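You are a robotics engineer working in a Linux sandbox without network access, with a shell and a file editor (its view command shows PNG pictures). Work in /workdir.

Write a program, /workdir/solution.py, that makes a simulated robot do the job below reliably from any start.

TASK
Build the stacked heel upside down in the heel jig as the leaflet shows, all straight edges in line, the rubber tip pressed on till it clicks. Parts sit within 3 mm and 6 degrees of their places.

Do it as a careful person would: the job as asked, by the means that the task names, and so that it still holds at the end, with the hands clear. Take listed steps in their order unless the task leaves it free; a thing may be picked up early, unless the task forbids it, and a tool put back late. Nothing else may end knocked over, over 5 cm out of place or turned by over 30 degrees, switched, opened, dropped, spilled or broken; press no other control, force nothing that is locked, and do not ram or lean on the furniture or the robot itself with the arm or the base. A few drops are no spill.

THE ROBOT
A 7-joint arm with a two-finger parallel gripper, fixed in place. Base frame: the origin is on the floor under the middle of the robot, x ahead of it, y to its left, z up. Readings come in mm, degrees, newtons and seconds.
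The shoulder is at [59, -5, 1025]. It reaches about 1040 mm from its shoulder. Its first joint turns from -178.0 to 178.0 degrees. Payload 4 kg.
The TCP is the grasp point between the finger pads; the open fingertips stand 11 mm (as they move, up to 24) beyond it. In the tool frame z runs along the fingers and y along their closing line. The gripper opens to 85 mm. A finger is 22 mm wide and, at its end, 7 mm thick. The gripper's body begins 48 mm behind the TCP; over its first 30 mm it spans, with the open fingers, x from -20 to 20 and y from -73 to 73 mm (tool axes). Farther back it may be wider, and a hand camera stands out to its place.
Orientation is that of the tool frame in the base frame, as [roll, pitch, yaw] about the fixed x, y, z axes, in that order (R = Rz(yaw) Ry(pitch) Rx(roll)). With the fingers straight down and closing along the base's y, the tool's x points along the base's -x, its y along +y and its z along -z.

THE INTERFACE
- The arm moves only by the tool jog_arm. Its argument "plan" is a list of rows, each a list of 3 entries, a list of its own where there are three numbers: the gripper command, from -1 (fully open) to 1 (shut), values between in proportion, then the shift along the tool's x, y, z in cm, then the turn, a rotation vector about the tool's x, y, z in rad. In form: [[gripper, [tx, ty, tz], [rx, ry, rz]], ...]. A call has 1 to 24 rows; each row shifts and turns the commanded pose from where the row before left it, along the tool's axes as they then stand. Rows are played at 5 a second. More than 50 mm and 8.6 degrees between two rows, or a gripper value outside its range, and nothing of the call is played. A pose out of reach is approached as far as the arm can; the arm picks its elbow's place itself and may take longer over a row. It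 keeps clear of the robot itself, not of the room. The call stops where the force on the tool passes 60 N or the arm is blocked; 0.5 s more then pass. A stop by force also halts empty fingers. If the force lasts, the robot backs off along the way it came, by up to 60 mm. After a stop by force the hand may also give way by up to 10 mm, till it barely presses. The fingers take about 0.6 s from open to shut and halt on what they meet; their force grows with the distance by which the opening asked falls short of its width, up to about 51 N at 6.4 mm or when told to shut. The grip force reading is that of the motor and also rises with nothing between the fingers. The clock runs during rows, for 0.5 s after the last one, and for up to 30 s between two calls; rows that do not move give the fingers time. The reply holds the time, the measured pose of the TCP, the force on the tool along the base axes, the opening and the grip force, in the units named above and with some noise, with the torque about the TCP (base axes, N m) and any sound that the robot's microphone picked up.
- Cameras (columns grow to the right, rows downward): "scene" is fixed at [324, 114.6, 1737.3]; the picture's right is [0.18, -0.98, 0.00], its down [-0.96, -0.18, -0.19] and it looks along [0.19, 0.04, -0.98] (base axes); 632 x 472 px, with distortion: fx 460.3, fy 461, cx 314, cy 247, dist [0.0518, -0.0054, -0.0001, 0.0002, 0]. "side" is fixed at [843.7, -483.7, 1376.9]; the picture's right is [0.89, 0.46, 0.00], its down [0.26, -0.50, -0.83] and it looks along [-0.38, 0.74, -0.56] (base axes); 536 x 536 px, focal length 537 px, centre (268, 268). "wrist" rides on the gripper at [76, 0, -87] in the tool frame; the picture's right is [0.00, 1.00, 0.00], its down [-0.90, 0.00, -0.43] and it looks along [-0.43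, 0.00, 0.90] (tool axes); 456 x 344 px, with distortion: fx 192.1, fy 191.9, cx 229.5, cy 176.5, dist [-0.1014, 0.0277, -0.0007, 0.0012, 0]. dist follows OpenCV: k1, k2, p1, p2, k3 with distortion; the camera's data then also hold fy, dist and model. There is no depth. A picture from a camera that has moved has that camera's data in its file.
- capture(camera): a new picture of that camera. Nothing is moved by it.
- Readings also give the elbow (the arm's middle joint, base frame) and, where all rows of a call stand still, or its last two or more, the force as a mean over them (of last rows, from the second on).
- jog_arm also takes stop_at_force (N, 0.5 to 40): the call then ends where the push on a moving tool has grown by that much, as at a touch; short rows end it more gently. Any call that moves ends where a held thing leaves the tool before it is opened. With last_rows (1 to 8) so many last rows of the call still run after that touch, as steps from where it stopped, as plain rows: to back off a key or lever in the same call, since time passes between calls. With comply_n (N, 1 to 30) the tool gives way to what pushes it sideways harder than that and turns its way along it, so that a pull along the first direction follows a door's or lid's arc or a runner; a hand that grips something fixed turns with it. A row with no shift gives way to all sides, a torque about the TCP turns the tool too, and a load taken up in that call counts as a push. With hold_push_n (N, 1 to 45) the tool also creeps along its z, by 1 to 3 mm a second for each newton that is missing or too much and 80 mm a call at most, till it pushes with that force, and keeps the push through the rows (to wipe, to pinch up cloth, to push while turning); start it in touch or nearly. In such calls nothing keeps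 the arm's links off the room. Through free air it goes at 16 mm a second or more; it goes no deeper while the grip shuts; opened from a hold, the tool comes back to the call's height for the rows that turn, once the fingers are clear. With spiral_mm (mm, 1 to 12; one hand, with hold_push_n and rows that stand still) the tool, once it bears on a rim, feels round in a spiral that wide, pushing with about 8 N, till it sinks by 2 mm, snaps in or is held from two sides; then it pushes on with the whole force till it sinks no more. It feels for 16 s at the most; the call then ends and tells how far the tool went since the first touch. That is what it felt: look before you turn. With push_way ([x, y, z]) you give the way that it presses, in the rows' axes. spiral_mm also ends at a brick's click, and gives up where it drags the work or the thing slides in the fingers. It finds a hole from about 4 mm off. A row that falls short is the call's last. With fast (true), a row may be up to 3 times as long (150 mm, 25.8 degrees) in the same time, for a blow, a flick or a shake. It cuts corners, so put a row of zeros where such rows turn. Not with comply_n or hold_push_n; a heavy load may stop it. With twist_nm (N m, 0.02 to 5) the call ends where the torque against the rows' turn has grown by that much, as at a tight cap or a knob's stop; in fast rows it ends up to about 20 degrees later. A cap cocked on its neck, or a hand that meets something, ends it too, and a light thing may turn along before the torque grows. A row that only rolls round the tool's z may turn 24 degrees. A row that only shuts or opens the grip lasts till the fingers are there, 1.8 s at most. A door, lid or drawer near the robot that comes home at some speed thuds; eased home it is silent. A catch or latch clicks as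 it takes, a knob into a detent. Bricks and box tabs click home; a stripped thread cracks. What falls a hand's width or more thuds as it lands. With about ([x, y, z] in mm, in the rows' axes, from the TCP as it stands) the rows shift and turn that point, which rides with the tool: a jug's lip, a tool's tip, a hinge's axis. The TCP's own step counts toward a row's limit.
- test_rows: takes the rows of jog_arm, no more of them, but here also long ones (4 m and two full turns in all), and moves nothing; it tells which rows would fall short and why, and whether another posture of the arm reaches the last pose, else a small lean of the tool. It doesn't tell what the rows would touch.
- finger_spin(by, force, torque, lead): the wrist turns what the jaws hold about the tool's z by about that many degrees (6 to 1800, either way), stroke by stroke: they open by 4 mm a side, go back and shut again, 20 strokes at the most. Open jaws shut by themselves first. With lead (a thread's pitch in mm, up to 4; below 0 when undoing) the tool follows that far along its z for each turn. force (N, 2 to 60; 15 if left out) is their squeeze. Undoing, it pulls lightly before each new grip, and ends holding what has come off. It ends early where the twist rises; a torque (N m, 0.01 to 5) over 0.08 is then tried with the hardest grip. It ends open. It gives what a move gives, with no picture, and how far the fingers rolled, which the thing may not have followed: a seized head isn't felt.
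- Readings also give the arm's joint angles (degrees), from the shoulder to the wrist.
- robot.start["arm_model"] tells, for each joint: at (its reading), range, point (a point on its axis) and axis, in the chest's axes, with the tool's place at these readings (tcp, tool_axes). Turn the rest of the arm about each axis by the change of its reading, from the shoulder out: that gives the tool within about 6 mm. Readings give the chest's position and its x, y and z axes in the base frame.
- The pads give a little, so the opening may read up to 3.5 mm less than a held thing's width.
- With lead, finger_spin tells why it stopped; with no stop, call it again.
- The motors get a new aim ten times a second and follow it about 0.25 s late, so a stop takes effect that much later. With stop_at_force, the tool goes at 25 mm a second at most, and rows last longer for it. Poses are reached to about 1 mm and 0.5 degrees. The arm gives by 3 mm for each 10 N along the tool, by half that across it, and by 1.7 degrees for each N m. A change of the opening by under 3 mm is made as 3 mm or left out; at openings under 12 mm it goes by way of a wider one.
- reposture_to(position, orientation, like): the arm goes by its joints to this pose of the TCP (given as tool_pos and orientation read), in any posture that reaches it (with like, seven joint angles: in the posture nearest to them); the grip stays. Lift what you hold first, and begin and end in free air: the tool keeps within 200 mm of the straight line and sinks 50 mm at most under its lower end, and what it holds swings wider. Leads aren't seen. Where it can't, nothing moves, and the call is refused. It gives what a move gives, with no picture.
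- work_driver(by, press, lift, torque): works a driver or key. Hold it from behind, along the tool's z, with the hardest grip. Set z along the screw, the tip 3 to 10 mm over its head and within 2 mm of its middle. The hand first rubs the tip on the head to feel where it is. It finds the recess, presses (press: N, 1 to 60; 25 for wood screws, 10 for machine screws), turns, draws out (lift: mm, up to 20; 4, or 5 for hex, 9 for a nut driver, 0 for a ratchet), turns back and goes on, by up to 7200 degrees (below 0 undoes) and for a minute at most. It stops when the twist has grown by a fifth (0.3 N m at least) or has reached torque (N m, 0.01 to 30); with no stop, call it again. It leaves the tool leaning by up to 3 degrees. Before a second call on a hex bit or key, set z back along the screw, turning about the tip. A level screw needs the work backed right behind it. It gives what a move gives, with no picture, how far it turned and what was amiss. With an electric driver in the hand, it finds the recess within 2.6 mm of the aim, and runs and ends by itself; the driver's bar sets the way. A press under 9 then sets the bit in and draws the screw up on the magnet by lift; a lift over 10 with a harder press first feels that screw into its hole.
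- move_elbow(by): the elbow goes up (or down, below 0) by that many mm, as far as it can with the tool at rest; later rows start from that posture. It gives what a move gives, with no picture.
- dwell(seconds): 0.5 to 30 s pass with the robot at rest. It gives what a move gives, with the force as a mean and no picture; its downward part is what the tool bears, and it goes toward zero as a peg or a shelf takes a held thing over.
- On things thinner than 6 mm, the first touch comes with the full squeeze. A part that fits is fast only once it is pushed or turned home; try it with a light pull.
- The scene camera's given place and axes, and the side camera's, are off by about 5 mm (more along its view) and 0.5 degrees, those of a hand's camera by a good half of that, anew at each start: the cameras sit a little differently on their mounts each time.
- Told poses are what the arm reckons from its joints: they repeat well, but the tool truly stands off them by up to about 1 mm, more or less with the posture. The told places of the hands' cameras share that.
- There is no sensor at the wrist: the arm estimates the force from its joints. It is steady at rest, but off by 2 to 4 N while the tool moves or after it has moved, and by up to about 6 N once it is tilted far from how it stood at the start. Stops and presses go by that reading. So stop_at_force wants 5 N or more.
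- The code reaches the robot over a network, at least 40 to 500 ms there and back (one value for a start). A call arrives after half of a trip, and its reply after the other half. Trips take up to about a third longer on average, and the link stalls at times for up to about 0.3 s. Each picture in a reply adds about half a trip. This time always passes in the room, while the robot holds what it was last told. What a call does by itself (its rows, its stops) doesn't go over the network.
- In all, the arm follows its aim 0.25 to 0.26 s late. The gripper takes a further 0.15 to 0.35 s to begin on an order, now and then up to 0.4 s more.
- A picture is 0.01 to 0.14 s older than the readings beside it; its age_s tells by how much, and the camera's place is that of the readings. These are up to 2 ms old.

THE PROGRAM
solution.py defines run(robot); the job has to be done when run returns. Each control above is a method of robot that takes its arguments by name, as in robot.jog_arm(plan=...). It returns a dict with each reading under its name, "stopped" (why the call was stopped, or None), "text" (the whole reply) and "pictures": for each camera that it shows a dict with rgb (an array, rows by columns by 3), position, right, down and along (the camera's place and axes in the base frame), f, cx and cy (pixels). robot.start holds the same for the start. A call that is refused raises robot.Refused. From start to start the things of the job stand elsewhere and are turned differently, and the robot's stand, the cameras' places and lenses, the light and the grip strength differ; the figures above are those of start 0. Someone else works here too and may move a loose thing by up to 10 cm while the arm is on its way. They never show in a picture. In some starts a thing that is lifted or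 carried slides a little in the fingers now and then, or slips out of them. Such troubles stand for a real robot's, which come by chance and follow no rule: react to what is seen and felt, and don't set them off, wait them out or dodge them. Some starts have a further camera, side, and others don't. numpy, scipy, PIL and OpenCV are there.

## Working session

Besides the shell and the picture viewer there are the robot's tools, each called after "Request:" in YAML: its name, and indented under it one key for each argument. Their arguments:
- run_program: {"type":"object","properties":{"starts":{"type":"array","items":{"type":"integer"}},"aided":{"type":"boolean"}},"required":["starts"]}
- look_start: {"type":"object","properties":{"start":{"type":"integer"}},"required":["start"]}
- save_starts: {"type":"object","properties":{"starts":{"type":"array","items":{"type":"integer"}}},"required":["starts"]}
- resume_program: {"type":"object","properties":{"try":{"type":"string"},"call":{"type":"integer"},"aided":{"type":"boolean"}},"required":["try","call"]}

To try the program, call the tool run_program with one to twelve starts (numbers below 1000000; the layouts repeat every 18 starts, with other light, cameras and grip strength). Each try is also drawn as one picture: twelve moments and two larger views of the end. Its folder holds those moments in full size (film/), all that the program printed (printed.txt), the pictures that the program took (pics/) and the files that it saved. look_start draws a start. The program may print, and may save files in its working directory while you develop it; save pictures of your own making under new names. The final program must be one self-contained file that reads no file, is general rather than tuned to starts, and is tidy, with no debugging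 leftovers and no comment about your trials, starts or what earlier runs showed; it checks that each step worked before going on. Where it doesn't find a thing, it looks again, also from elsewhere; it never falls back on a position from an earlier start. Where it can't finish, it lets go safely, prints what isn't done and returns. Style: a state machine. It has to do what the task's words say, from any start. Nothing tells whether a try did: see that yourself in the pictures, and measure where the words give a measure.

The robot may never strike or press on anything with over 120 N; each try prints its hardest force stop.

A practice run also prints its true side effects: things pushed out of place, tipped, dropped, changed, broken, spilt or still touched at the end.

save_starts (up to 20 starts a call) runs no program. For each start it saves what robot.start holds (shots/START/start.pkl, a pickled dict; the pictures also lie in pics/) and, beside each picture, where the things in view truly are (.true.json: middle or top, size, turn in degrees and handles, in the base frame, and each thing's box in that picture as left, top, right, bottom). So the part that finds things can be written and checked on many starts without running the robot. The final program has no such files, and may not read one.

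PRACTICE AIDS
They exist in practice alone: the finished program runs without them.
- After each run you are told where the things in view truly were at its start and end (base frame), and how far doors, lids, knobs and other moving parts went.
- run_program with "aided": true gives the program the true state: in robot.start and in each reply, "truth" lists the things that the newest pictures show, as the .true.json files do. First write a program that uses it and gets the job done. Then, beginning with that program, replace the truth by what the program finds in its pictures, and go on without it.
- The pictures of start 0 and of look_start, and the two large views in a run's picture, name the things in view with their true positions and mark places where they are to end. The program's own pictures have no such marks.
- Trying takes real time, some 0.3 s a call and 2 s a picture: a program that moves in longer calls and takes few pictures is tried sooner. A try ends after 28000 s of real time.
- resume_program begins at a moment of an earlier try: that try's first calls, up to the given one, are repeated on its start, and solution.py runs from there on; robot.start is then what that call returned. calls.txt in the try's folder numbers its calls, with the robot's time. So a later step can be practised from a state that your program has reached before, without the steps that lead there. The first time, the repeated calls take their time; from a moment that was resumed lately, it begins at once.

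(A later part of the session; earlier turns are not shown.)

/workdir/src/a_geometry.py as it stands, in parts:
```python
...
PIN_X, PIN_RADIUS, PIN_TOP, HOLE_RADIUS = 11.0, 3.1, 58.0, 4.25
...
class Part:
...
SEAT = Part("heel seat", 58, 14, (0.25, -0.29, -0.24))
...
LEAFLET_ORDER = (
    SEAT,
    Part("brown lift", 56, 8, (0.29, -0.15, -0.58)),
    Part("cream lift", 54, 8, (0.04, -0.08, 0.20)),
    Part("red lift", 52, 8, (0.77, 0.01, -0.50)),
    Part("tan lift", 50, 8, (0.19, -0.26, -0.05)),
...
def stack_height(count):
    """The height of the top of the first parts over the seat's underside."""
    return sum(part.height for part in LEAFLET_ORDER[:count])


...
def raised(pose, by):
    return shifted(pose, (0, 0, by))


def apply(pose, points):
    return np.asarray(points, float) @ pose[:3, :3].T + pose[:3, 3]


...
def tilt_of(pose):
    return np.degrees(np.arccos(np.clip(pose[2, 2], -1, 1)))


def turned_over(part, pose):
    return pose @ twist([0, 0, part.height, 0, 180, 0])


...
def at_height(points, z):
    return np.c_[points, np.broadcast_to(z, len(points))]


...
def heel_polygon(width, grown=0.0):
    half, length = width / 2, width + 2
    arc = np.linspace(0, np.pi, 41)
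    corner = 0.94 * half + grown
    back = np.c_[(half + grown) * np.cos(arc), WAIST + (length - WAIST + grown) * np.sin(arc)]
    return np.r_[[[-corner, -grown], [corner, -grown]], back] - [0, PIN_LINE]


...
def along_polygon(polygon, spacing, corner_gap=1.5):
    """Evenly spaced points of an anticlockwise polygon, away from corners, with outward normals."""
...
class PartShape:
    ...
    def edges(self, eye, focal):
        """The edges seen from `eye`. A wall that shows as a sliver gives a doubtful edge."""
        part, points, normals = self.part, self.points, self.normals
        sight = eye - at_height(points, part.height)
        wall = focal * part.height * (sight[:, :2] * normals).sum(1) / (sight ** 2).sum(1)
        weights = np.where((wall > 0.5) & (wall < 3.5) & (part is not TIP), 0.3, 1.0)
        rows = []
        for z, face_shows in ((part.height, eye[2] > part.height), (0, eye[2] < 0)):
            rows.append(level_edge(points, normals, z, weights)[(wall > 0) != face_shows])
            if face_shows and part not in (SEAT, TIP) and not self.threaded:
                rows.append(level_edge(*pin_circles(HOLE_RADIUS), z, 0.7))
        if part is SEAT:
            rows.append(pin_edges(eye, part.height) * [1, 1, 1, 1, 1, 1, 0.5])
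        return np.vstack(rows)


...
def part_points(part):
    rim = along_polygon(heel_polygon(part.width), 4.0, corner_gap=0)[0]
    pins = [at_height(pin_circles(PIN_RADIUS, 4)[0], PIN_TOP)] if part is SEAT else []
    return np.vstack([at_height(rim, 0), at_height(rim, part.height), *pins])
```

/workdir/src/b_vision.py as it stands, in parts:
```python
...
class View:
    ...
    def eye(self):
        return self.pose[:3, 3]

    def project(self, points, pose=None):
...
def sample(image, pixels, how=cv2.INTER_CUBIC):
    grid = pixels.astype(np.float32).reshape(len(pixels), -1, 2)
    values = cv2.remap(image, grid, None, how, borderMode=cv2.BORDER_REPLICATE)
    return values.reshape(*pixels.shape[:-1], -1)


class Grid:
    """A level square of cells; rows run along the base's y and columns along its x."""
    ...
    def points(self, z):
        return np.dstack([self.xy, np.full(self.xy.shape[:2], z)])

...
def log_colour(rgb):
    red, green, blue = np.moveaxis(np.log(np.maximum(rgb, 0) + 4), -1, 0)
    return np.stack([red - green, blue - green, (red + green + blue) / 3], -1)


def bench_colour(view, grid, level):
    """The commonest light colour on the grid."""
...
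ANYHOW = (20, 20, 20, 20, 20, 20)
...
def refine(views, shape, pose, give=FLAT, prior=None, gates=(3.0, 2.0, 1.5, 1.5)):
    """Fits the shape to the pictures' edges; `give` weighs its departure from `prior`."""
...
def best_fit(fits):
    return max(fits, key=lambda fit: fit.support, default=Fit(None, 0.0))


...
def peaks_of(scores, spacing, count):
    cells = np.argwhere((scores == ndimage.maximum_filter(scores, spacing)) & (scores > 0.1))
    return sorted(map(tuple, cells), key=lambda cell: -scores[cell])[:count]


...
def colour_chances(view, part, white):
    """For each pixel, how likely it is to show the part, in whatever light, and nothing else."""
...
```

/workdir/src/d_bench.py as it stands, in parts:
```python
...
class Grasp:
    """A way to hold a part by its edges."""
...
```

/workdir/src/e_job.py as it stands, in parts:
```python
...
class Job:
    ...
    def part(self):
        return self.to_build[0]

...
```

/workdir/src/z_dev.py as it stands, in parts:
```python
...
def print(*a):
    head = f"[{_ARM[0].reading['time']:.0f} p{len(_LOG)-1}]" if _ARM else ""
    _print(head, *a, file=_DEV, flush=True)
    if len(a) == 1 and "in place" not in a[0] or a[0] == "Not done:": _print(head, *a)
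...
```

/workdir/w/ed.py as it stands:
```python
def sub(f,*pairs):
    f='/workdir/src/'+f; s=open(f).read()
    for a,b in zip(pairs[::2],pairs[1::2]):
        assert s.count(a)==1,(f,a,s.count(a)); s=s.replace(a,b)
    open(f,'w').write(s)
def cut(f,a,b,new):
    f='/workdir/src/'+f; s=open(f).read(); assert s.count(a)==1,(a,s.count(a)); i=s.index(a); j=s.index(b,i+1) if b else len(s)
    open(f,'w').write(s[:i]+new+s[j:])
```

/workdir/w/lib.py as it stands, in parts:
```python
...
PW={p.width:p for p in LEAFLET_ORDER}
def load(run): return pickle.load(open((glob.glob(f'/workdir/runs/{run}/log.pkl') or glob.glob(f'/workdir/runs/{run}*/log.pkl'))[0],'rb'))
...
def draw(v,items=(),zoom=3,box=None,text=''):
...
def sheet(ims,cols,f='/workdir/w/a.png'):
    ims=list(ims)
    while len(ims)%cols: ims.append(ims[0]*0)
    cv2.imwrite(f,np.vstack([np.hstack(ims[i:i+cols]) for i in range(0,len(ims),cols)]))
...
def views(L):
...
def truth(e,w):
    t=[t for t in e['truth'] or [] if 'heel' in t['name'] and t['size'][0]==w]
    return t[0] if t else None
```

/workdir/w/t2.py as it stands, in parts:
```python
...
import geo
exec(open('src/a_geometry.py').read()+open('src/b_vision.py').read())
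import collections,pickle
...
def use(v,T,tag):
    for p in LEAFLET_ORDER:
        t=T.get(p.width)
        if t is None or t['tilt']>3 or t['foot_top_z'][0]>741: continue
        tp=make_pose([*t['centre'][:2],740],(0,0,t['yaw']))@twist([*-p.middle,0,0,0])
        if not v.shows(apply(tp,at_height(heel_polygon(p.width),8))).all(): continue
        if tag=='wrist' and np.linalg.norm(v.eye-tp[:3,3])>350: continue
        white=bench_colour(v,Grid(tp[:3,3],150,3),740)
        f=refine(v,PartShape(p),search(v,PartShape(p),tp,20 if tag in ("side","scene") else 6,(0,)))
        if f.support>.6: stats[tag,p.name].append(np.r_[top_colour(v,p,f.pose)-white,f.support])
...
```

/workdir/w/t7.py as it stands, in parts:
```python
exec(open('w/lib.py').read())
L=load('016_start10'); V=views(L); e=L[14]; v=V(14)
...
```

```bash
cd /workdir && cat > w/t8.py <<'EOF'
exec(open('w/lib.py').read())
for run in sys.argv[1:]:
    L=load(run); dev=open(glob.glob(f'runs/{run}/dev.txt')[0]).read().split('\n'); print(run)
    last=None
    for l in dev:
        if any(k in l for k in ('DROP','rescue','short')): print('  ',l[:150].replace("Grasp(part=Part(name=","").split(', width')[0], l.split('), turn')[-1] if 'rescue' in l else '')
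        if ' search ' in l:
            i=int(l.split(' p')[1].split(']')[0]); e=L[i]; t=truth(e,LEAFLET_ORDER[e['built']].width)
            key=t and (t['centre'],t['yaw'],t['tilt'])
            if key!=last and t: print('  ',l[:120],'| true',key, t.get('foot_top_z'))
            last=key or last
EOF
python w/t8.py 018_start0 018_start5 018_start11 018_start12
```

```text
018_start0
   [74 p10] DROP heel seat 40 24 
   [101 p14] search [650.25 234.21 821.31] 0.4 [608.5  201.41 760.58  16.59   2.18 -25.69] | true ([603.0, 193.0, 777.0], -46.0, 111) [736.0, 819.0]
018_start5
   [83 p10] DROP heel seat 40 299 
   [110 p14] search [494.12 184.92 823.42] 0.83 [472.71 185.75 757.14  -0.67  -0.29 -57.3 ] | true ([477.0, 190.0, 786.0], -58.0, 0) [757.0, 815.0]
   [110 p14] rescue 'heel seat' =90, lean=0, play=15, clear=0.8, ahead=0)
   [119 p14] short 0.3 
   [195 p23] DROP brown lift 55 187 
   [222 p27] search [402.91 173.85 739.64] 0.87 [401.68 172.63 745.86  -8.39   4.87  -5.02] | true ([402.0, 178.0, 749.0], -6.0, 10) [738.0, 759.0]
   [222 p27] rescue 'brown lift' =45, lean=0, play=15, clear=0.8, ahead=0)
   [231 p27] short 1.4 
   [309 p36] DROP cream lift 40 3 
   [334 p40] search [510.56 306.85 739.64] 0.95 [ 510.67  307.44  739.32    0.08   -0.49 -143.17] | true ([512.0, 304.0, 744.0], 37.0, 180) [740.0, 748.0]
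   [402 p49] DROP red lift 55 3 
   [429 p53] search [592.85 257.34 739.64] 0.97 [593.44 257.36 740.42  -0.4   -0.41 111.83] | true ([590.0, 256.0, 744.0], -68.0, 180) [740.0, 748.0]
   [534 p67] search [339.42 342.61 739.64] 0.91 [ 338.12  344.09  738.93    0.23    0.67 -103.98] | true ([340.0, 344.0, 744.0], -104.0, 0) [740.0, 748.0]
   [603 p76] DROP blue lift 25 122 
   [628 p80] search [450.34 351.49 739.64] 0.96 [450.44 352.19 740.74  -0.78   0.16 155.36] | true ([449.0, 351.0, 744.0], 155.0, 0) [740.0, 748.0]
   [755 p98] DROP rubber tip 3 295 
   [780 p102] search [475.9  215.68 822.28] 0.74 [475.56 215.92 809.25   2.33   1.5  -39.58] | true ([475.0, 216.0, 815.0], -39.0, 8) [807.0, 824.0]
   [780 p102] rescue 'rubber tip' =90, lean=0, play=15, clear=0.8, ahead=0)
   [790 p102] short 0.6 
018_start11
   [90 p10] DROP heel seat 40 348 
   [122 p14] search [619.98 237.87 739.64] 0.8 [612.96 232.83 753.97 -21.31   8.33 -49.12] | true ([625.0, 244.0, 778.0], -49.0, 23) [739.0, 818.0]
   [122 p14] rescue 'heel seat' =90, lean=8, play=15, clear=0.8, ahead=-7)
   [135 p14] short 1.0 
   [214 p23] DROP brown lift 40 163 
   [246 p27] search [504.68 297.78 739.64] 0.9 [ 502.25  294.5   752.55    5.65  -11.61 -130.08] | true ([505.0, 292.0, 757.0], 50.0, 170) [748.0, 766.0]
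   [246 p27] rescue 'brown lift' =90, lean=0, play=15, clear=0.8, ahead=0)
   [257 p27] short 0.9 
   [341 p36] DROP cream lift 40 147 
   [375 p40] search [616.99 347.04 739.64] 0.95 [618.32 349.06 738.96   1.7   -1.34 149.61] | true ([616.0, 346.0, 744.0], -30.0, 180) [740.0, 748.0]
   [517 p55] DROP red lift 8 272 
   [545 p59] search [549.22 113.93 739.64] 0.97 [549.33 113.45 740.58  -0.34  -0.27 -62.57] | true ([551.0, 115.0, 744.0], -63.0, 0) [740.0, 748.0]
   [621 p68] DROP tan lift 8 60 
   [653 p72] search [632.32 273.03 739.64] 0.85 [634.2  274.08 739.48   0.37   0.3  -43.39] | true ([635.0, 276.0, 744.0], -44.0, 0) [740.0, 748.0]
   [730 p81] DROP blue lift 3 284 
   [761 p85] search [623.76 282.16 739.64] 0.95 [624.74 283.5  740.42   0.82   1.39 -50.37] | true ([625.0, 284.0, 744.0], -50.0, 0) [740.0, 748.0]
   [838 p94] DROP rubber tip 8 357 
   [867 p98] search [553.4  219.46 819.48] 0.82 [554.98 220.99 808.95 -11.47   5.21 -52.12] | true ([555.0, 222.0, 814.0], -52.0, 11) [804.0, 824.0]
   [867 p98] rescue 'rubber tip' =90, lean=0, play=15, clear=0.8, ahead=0)
   [878 p98] short 0.4 
018_start12
   [102 p10] DROP heel seat 3 263 
   [132 p14] search [509.37 251.43 823.93] 0.45 [499.11 242.7  763.99 -45.73  12.63 -36.79] | true ([506.0, 254.0, 784.0], -35.0, 6) [752.0, 817.0]
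   [482 p83] rescue 'heel seat' =90, lean=8, play=15, clear=0.8, ahead=-7)
   [495 p83] short 0.5 
   [586 p92] DROP brown lift 40 31 
   [618 p96] search [606.49 317.71 740.26] 0.94 [606.74 317.41 741.13   0.22  -0.94 114.7 ] | true ([602.0, 315.0, 744.0], -66.0, 180) [740.0, 748.0]
   [708 p105] DROP cream lift 65 8 
   [741 p109] search [582.15 270.33 740.26] 0.94 [579.16 270.44 752.22 -18.52  14.23 -12.47] | true ([581.0, 276.0, 754.0], -15.0, 23) [736.0, 773.0]
   [741 p109] rescue 'cream lift' =0, lean=8, play=15, clear=0.8, ahead=0)
   [753 p109] short 0.1 
   [844 p118] DROP red lift 25 199 
   [881 p122] search [479.77  91.34 740.26] 0.97 [479.85  92.15 740.92  -0.05  -0.19  25.89] | true ([478.0, 95.0, 744.0], 26.0, 0) [740.0, 748.0]
   [976 p132] DROP tan lift 3 23 
   [1010 p136] search [566.04 313.23 740.26] 0.88 [566.66 312.36 739.27  -0.74  -1.23 -62.71] | true ([569.0, 314.0, 744.0], -63.0, 0) [740.0, 748.0]
   [1118 p148] DROP blue lift 40 263 
   [1148 p152] search [460.07 182.99 740.26] 0.92 [460.38 183.67 740.7   -0.01  -0.7  105.34] | true ([459.0, 184.0, 744.0], -75.0, 180) [740.0, 748.0]
   [1232 p161] DROP rubber tip 55 103 
   [1260 p165] search [497.65 310.38 822.14] 0.81 [507.62 299.99 774.47 -42.4  -26.94 -64.07] | true ([508.0, 304.0, 777.0], 119.0, 135) [752.0, 802.0]
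   [1260 p165] rescue 'rubber tip' =180, lean=16, play=15, clear=0.8, ahead=0)
   [1273 p165] short 0.5 
```

```bash
cd /workdir && cat > w/t9.py <<'EOF'
exec(open('w/lib.py').read())
ims=[]
for run,idx in (('018_start0',(12,13,14)),('018_start12',(12,13,14)),('018_start12',(166,167,168))):
    L=load(run); V=views(L)
    for i in idx:
        v=V(i); e=L[i]; t=truth(e,LEAFLET_ORDER[e['built']].width); c=np.clip(v.project(np.array(t['centre'])).astype(int),[75,65],[380,279]) if t else (228,172)
        ims.append(draw(v,[],3,(c[0]-75,c[1]-55,c[0]+75,c[1]+55),f"{run} {i} {e['tag']}"))
sheet(ims,3)
EOF
python w/t9.py
```

```text
(no output)
```

View /workdir/w/a.png

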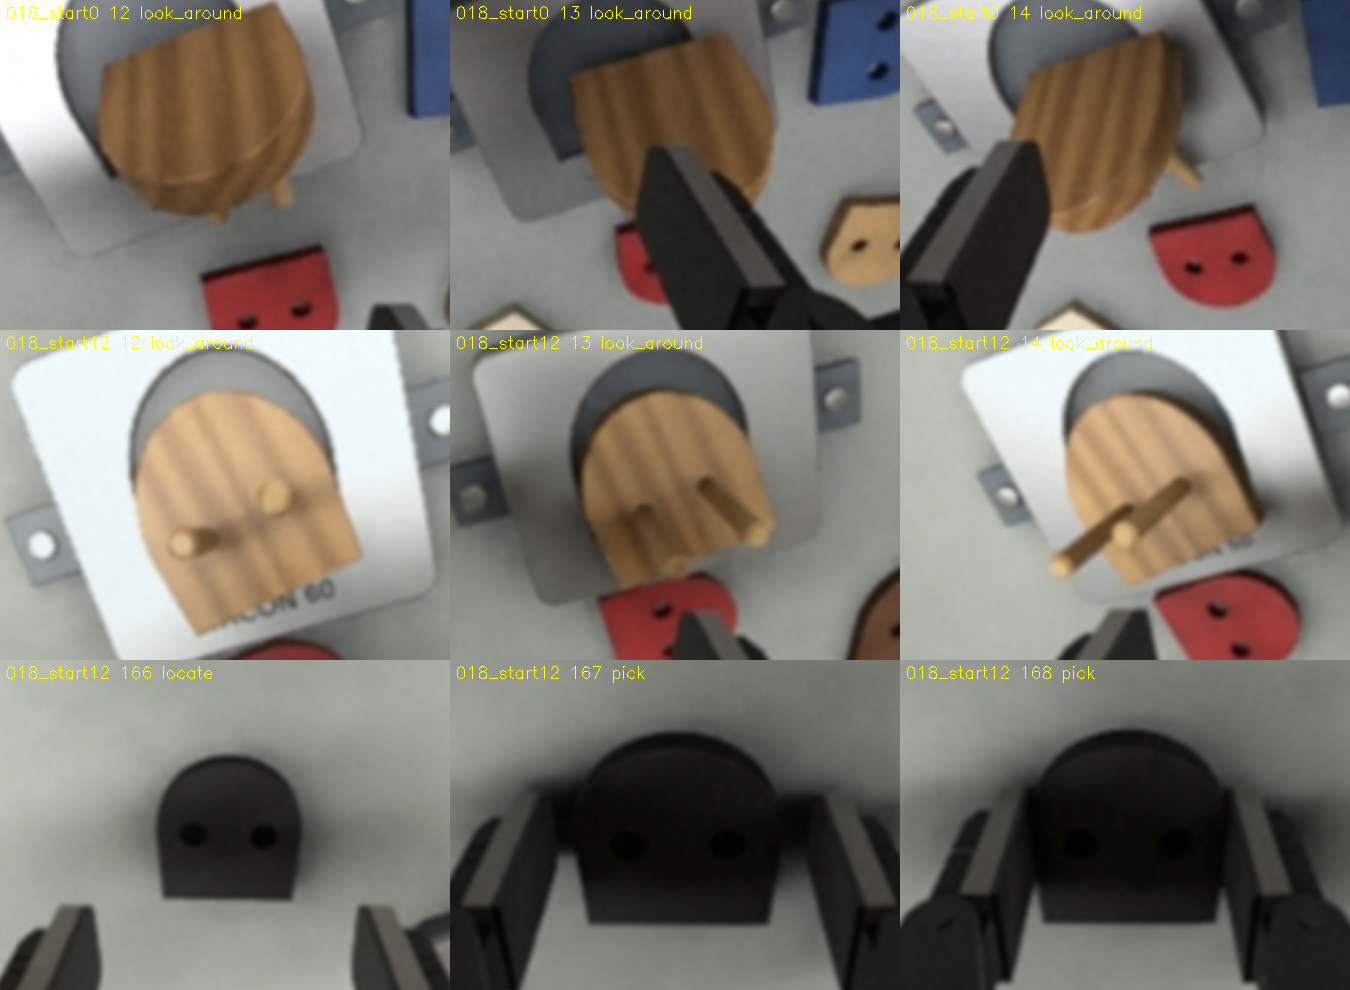

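```bash
cd /workdir && cat > w/cases.py <<'EOF'
exec(open('/workdir/w/lib.py').read())
def cases(runs):
    out=[]
    for run in runs:
        L=load(run); V=views(L); dev=open(f'/workdir/runs/{run}/dev.txt').read().split('\n'); seen=[]
        for l in dev:
            if ' search ' in l:
                i=int(l.split(' p')[1].split(']')[0]); e=L[i]; part=LEAFLET_ORDER[e['built']]
                t=next((truth(L[k],part.width) for k in (i,i-1,i-2) if truth(L[k],part.width)),None)
                place=np.array(l.split('search [')[1].split(']')[0].split(),float)
                key=(part.width,tuple(place.round()))
                if key in seen or any(L[k]['tag']!='look_around' for k in (i-2,i-1,i)): continue
                seen.append(key)
                taken=[apply(q,PW[w].core) for w,q in e['loose'].items() if w!=part.width]+[apply(raised(e['pins'],stack_height(c)),LEAFLET_ORDER[c].core) for c in range(e['built'])]
                out.append(dict(name=f'{run} p{i}',part=part,views=[V(k) for k in (i-2,i-1,i)],place=place,level=e['level'],taken=taken,truth=t,e=e))
    return out
def bbox_centre(part,pose): return apply(pose,part.middle+[0,0,29 if part is SEAT else part.height/2])
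EOF
cat > w/t10.py <<'EOF'
exec(open('w/cases.py').read())
C=cases(['018_start0','018_start12']); ims=[]
for c in [C[0],[c for c in C if 'start12' in c['name']][0]]:
    for v in c['views']:
        w=bench_colour(v,Grid(c['place'],120,2),c['level']); ch=colour_chances(v,c['part'],w)
        px=v.project(np.array(c['truth']['centre'])-[0,0,15]).astype(int)
        print(c['name'],w,np.median((log_colour(v.image)-w)[px[1]-8:px[1]+8,px[0]-8:px[0]+8].reshape(-1,3),0))
        ims.append(np.vstack([np.uint8(np.clip(v.image,0,255))[...,::-1],cv2.cvtColor(np.uint8(ch*255),cv2.COLOR_GRAY2BGR)]))
sheet(ims,3)
EOF
python w/t10.py
```

```text
018_start0 p14 [-0.02 -0.02  5.2 ] [ 0.34 -0.43 -0.8 ]
018_start0 p14 [-0.02 -0.02  4.95] [ 0.32 -0.41 -0.82]
018_start0 p14 [-0.02 -0.02  5.11] [ 0.34 -0.44 -0.75]
018_start12 p14 [-0.02 -0.05  5.21] [ 0.21 -0.2  -0.12]
018_start12 p14 [-0.02 -0.05  5.05] [ 0.27 -0.29 -0.39]
018_start12 p14 [-0.02 -0.05  5.22] [ 0.23 -0.23 -0.16]
```

View /workdir/w/a.png

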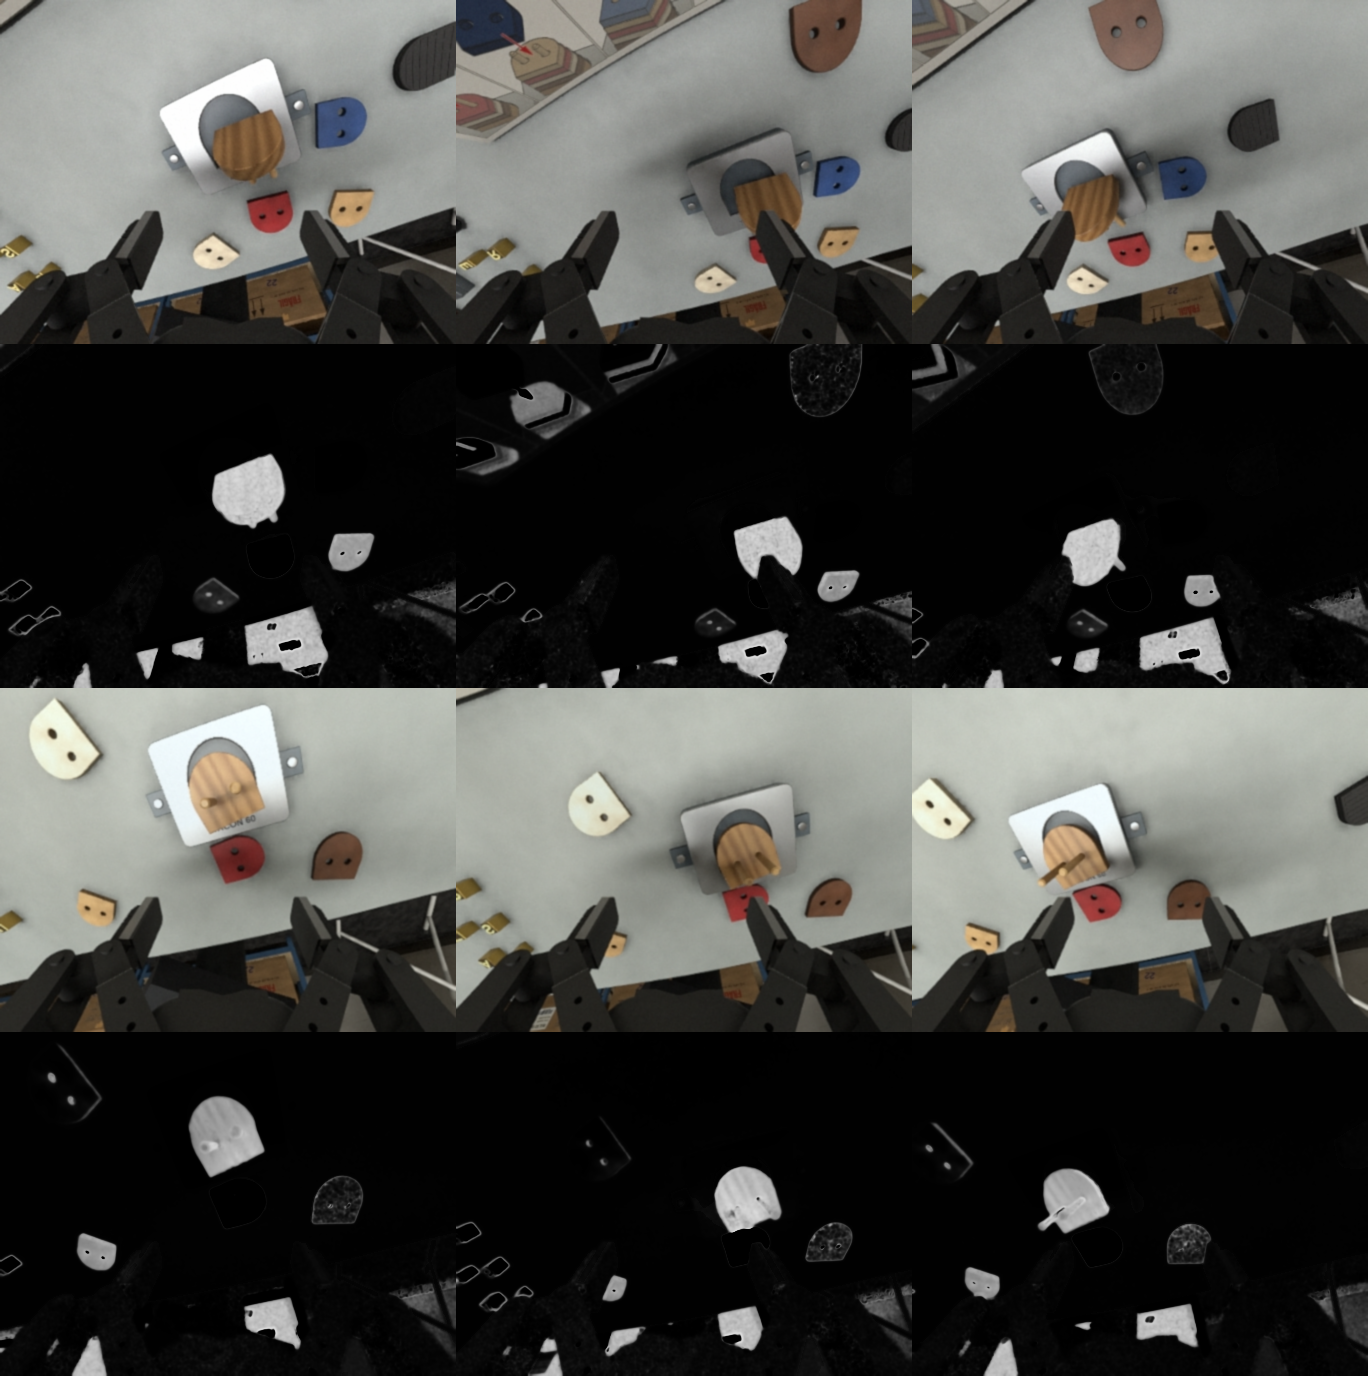

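```bash
cd /workdir && cat > w/fa.py <<'EOF'
def find_askew(views, part, grid, level, taken):
    """Looks in several views for a part that may lie at any height and slant, but not at any of
    the places `taken`. Its colour gives rough poses, and its edges decide between them."""
    chances = [colour_chances(view, part, bench_colour(view, grid, level)) for view in views]
    rim, normals = along_polygon(heel_polygon(part.width), 8.0)
    rings = np.vstack([at_height(rim + by * normals, z) - part.core
                       for by, inset in ((-2.5, 1.5), (3, -1.5)) for z in (inset, part.height - inset)])
    dice = np.random.default_rng(0)

    def chance(points):
        return [sample(each, view.project(points), cv2.INTER_LINEAR)[..., 0]
                for view, each in zip(views, chances)]

    def filling(turns, centres):
        """How well the colour fills the outline, and ends there, at each of these poses."""
        shown = np.array(chance(rings @ turns.transpose(0, 2, 1) + centres[:, None]))
        inside, outside = np.moveaxis(shown.reshape(len(views), len(turns), 2, 2, -1), 2, 0)
        return (inside.min(2) - outside.min(2)).mean((0, 2))

    def climb(centre):
        """Poses near that centre: the best of many are shaken, ever less, and kept where better."""
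        turns = Rotation.random(3000, dice).as_matrix()
        centres = centre + dice.normal(size=(3000, 3)) * [2, 2, 6]
        scores = filling(turns, centres)
        for count, shake in zip(np.geomspace(150, 10, 14).astype(int), np.geomspace(1, 0.2, 14)):
            best = np.argsort(-scores)[:count]
            noise = dice.normal(size=(count, 16, 6)) * shake * [2.5, 2.5, 5, 0.2, 0.2, 0.2]
            noise[:, 0] = 0
            nudges = Rotation.from_rotvec(noise[..., 3:].reshape(-1, 3)).as_matrix()
            turns = nudges @ np.repeat(turns[best], 16, 0)
            centres = (centres[best, None] + noise[..., :3]).reshape(-1, 3)
            scores = filling(turns, centres)
            best = scores.reshape(count, 16).argmax(1) + 16 * np.arange(count)
            turns, centres, scores = turns[best], centres[best], scores[best]
        poses = np.tile(np.eye(4), (len(turns), 1, 1))
        poses[:, :3, :3], poses[:, :3, 3] = turns, centres - turns @ part.core
        if DBG: print(centre, scores.round(2), [round(tilt_of(p)) for p in poses])
        return poses[scores > 0.15]

    layers = np.array([grid.points(level + z) for z in range(4, 90, 4)])
    volume = np.array([np.prod(chance(layer), 0) ** 0.5 for layer in layers])
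    volume = ndimage.gaussian_filter(volume, (1, 12 / grid.cell, 12 / grid.cell), mode="nearest")
    fits = []
    for cell in peaks_of(volume.max(0), int(30 / grid.cell), 3):
        for pose in climb(layers[(volume[:, cell[0], cell[1]].argmax(), *cell)]):
            faces = sorted((pose, turned_over(part, pose)), key=tilt_of)
            for start in faces if part is SEAT else faces[:1]:
                fit = refine(views, PartShape(part), start, ANYHOW, gates=(5, 4, 3, 2, 1.5))
                core = apply(fit.pose, part.core)
                if DBG: print('    ',round(fit.support,2),round(tilt_of(fit.pose)),core,apply(fit.pose, part_points(part))[:, 2].min().round(1))
                if (all(np.linalg.norm(core - place) > 6 for place in taken)
                        and apply(fit.pose, part_points(part))[:, 2].min() > level - 4
                        and filling(fit.pose[None, :3, :3], core[None])[0] > 0.15):
                    fits.append(fit)
    return best_fit(fits)
EOF
cat > w/t11.py <<'EOF'
exec(open('w/cases.py').read()); DBG=len(sys.argv)>2
import os
if os.path.exists('w/fa.py'): exec(open('w/fa.py').read())
C=cases(sys.argv[1].split(','))
if DBG: C=[c for c in C if sys.argv[2] in c['name']]
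ims=[]
for c in C:
    t=time.time(); fit=find_askew(c['views'],c['part'],Grid(c['place'],120,2),c['level'],c['taken']); t=time.time()-t; T=c['truth']
    err=None if fit.pose is None or not T else bbox_centre(c['part'],fit.pose)-T['centre']
    print(c['name'],c['part'].name,f'{t:.1f}s sup {fit.support:.2f}','tilt',fit.pose is not None and round(tilt_of(fit.pose)),T and T['tilt'],'err',err,'dist',T and round(np.hypot(*(c['place'][:2]-T['centre'][:2]))))
    if DBG and fit.pose is not None: ims+=[draw(v,[(PartShape(c['part']),fit.pose)],2,(90,40,370,290)) for v in c['views']]
if ims: sheet(ims,3)
EOF
python w/t11.py 018_start0,018_start5,018_start11,018_start12
```

```text
018_start0 p14 heel seat 1.3s sup 0.79 tilt 110 111 err [0.83 0.12 0.9 ] dist 63
018_start0 p17 heel seat 2.2s sup 0.84 tilt 69 111 err [29.48 29.8  15.13] dist 83
018_start0 p20 heel seat 1.3s sup 0.77 tilt 71 111 err [29.59 29.74 15.54] dist 138
018_start0 p23 heel seat 0.2s sup 0.00 tilt False 111 err None dist 225
018_start0 p26 heel seat 1.4s sup 0.37 tilt 80 111 err [ 32.09 327.29   2.26] dist 251
018_start0 p29 heel seat 1.2s sup 0.00 tilt False 111 err None dist 207
018_start0 p32 heel seat 0.2s sup 0.00 tilt False 111 err None dist 235
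018_start0 p36 heel seat 1.9s sup 0.35 tilt 91 111 err [ 26.46 325.12  -2.02] dist 241
018_start0 p236 heel seat 1.3s sup 0.30 tilt 83 111 err [ -1.19 284.55   6.76] dist 241
018_start5 p14 heel seat 1.4s sup 0.84 tilt 1 0 err [ 0.78 -0.66  0.09] dist 18
018_start5 p27 brown lift 0.8s sup 0.85 tilt 10 10 err [0.41 0.16 0.08] dist 4
018_start5 p40 cream lift 1.3s sup 0.95 tilt 0 180 err [ 1.05  0.26 -0.64] dist 3
018_start5 p53 red lift 0.8s sup 0.97 tilt 0 180 err [0.62 0.24 0.4 ] dist 3
018_start5 p67 tan lift 1.6s sup 0.91 tilt 0 0 err [ 0.07 -0.41 -1.12] dist 2
018_start5 p80 blue lift 0.8s sup 0.96 tilt 1 0 err [0.99 0.3  0.74] dist 1
018_start5 p102 rubber tip 1.7s sup 0.74 tilt 7 8 err [ 0.6  -0.38  0.03] dist 1
018_start11 p14 heel seat 2.6s sup 0.83 tilt 22 23 err [0.13 0.15 0.5 ] dist 8
018_start11 p27 brown lift 0.9s sup 0.90 tilt 10 170 err [ 0.44 -0.25  0.38] dist 6
018_start11 p40 cream lift 1.9s sup 0.95 tilt 2 180 err [ 0.35 -0.48 -1.07] dist 1
018_start11 p59 red lift 0.8s sup 0.96 tilt 0 0 err [ 0.99 -0.15  0.57] dist 2
018_start11 p72 tan lift 1.3s sup 0.85 tilt 1 0 err [ 0.58 -0.51 -0.53] dist 4
018_start11 p85 blue lift 0.8s sup 0.95 tilt 2 0 err [0.57 0.05 0.45] dist 2
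018_start11 p98 rubber tip 1.7s sup 0.82 tilt 12 11 err [ 0.79 -0.34 -0.15] dist 3
018_start12 p14 heel seat 1.4s sup 0.78 tilt 7 6 err [-0.22 -0.08  0.47] dist 4
018_start12 p17 heel seat 2.5s sup 0.73 tilt 8 6 err [0.21 0.19 0.25] dist 108
018_start12 p20 heel seat 1.4s sup 0.00 tilt False 6 err None dist 112
018_start12 p23 heel seat 1.4s sup 0.00 tilt False 6 err None dist 225
018_start12 p26 heel seat 1.3s sup 0.49 tilt 65 6 err [-207.45   86.52   -4.68] dist 228
018_start12 p29 heel seat 0.2s sup 0.00 tilt False 6 err None dist 229
018_start12 p32 heel seat 0.2s sup 0.00 tilt False 6 err None dist 231
018_start12 p96 brown lift 1.1s sup 0.94 tilt 1 180 err [0.17 0.27 1.09] dist 5
018_start12 p109 cream lift 1.3s sup 0.94 tilt 23 23 err [-0.07 -0.71  0.54] dist 6
018_start12 p122 red lift 0.9s sup 0.97 tilt 0 0 err [ 0.52 -0.14  0.92] dist 4
018_start12 p136 tan lift 0.9s sup 0.88 tilt 1 0 err [-0.61 -0.65 -0.77] dist 3
018_start12 p152 blue lift 0.8s sup 0.92 tilt 1 180 err [ 0.39 -0.63  0.69] dist 1
018_start12 p165 rubber tip 1.7s sup 0.81 tilt 47 135 err [-0.27 -0.32  0.86] dist 12
```

```bash
cd /workdir && python - <<'EOF'
exec(open('w/ed.py').read())
sub('a_geometry.py', "        if part is SEAT:\n            rows.append(pin_edges", "        if part is SEAT and eye[2] > part.height:\n            rows.append(pin_edges")
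s=open('w/fa.py').read()
s=s.replace("core,apply(fit.pose, part_points(part))[:, 2].min().round(1))","core,apply(fit.pose, part_points(part))[:, 2].min().round(1), np.mean(chance(apply(fit.pose, [(x,0,z) for x in (-PIN_X,PIN_X) for z in (46,50,54)])),1))")
open('w/fa.py','w').write(s)
EOF
for p in "start0 p14" "start0 p17" "start0 p20" "start12 p14"; do python w/t11.py 018_start0,018_start12 "$p" | awk '!/^    / || ($1>0.6)' | cut -c1-170| sort -u | tail -9; done
```

```text
     0.78 111 [618.07 207.74 785.65] 752.7 [0.73 0.23 0.7 ]
     0.88 110 [618.17 208.04 785.76] 752.6 [0.73 0.22 0.7 ]
     0.88 110 [618.17 208.05 785.77] 752.6 [0.73 0.22 0.7 ]
     0.89 110 [618.17 208.05 785.76] 752.6 [0.73 0.22 0.7 ]
     0.89 110 [618.17 208.05 785.77] 752.6 [0.73 0.22 0.7 ]
     0.89 110 [618.18 208.04 785.78] 752.6 [0.73 0.22 0.7 ]
     0.89 110 [618.18 208.05 785.78] 752.6 [0.73 0.22 0.7 ]
018_start0 p14 heel seat 1.4s sup 0.89 tilt 110 111 err [0.86 0.16 1.18] dist 63
[610.25 204.21 755.06] [0.67 0.67 0.65 0.63 0.63 0.63 0.59 0.58 0.57 0.54] [65, 63, 115, 66, 119, 61, 57, 54, 50, 141]
     0.83 111 [618.13 208.14 784.22] 751.3 [0.55 0.62 0.66]
     0.86 69 [618.15 208.12 784.18] 751.1 [0.01 0.01 0.01]
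018_start0 p17 heel seat 2.5s sup 0.86 tilt 69 111 err [29.48 29.8  15.13] dist 83
[582.16  47.89 743.06] [0.4  0.4  0.4  0.4  0.39 0.39 0.39 0.39 0.39 0.39] [159, 24, 27, 24, 160, 159, 24, 21, 24, 155]
[628.16 199.89 767.06] [0.41 0.4  0.39 0.38 0.38 0.36 0.35 0.35 0.36 0.34] [112, 112, 67, 111, 68, 71, 68, 112, 110, 72]
     0.61 113 [621.01 209.88 789.75] 754.7 [0.8  0.04 0.79]
     0.77 71 [618.16 207.81 785.28] 751.9 [0.01 0.56 0.23]
     0.94 109 [618.16 207.8  785.28] 752.0 [0.79 0.03 0.78]
018_start0 p20 heel seat 1.4s sup 0.94 tilt 109 111 err [ 0.73 -0.14  1.02] dist 138
[633.76 201.41 775.06] [0.55 0.47 0.46 0.46 0.45 0.45 0.44 0.44 0.43 0.43] [102, 135, 137, 65, 112, 72, 121, 108, 70, 73]
[675.76 417.41 795.06] [0.14 0.14 0.13 0.13 0.13 0.13 0.12 0.12 0.12 0.12] [99, 90, 101, 86, 99, 99, 78, 79, 104, 102]
     0.79 173 [504.13 251.55 762.45] 712.1 [0.65 0.76 0.73]
     0.8 173 [504.12 251.55 762.41] 712.0 [0.65 0.76 0.73]
     0.8 173 [504.12 251.55 762.41] 712.1 [0.65 0.76 0.73]
     0.8 173 [504.13 251.54 762.45] 712.1 [0.65 0.76 0.73]
     0.8 173 [504.13 251.54 762.46] 712.1 [0.65 0.76 0.73]
     0.8 173 [504.13 251.55 762.43] 712.1 [0.65 0.76 0.73]
     0.81 173 [504.12 251.55 762.42] 712.0 [0.65 0.76 0.73]
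018_start12 p14 heel seat 1.2s sup 0.78 tilt 7 6 err [-0.22 -0.08  0.47] dist 4
[497.37 245.43 752.26] [0.65 0.64 0.64 0.64 0.64 0.65 0.64 0.64 0.64 0.64] [13, 164, 167, 166, 171, 171, 163, 171, 15, 171]
```

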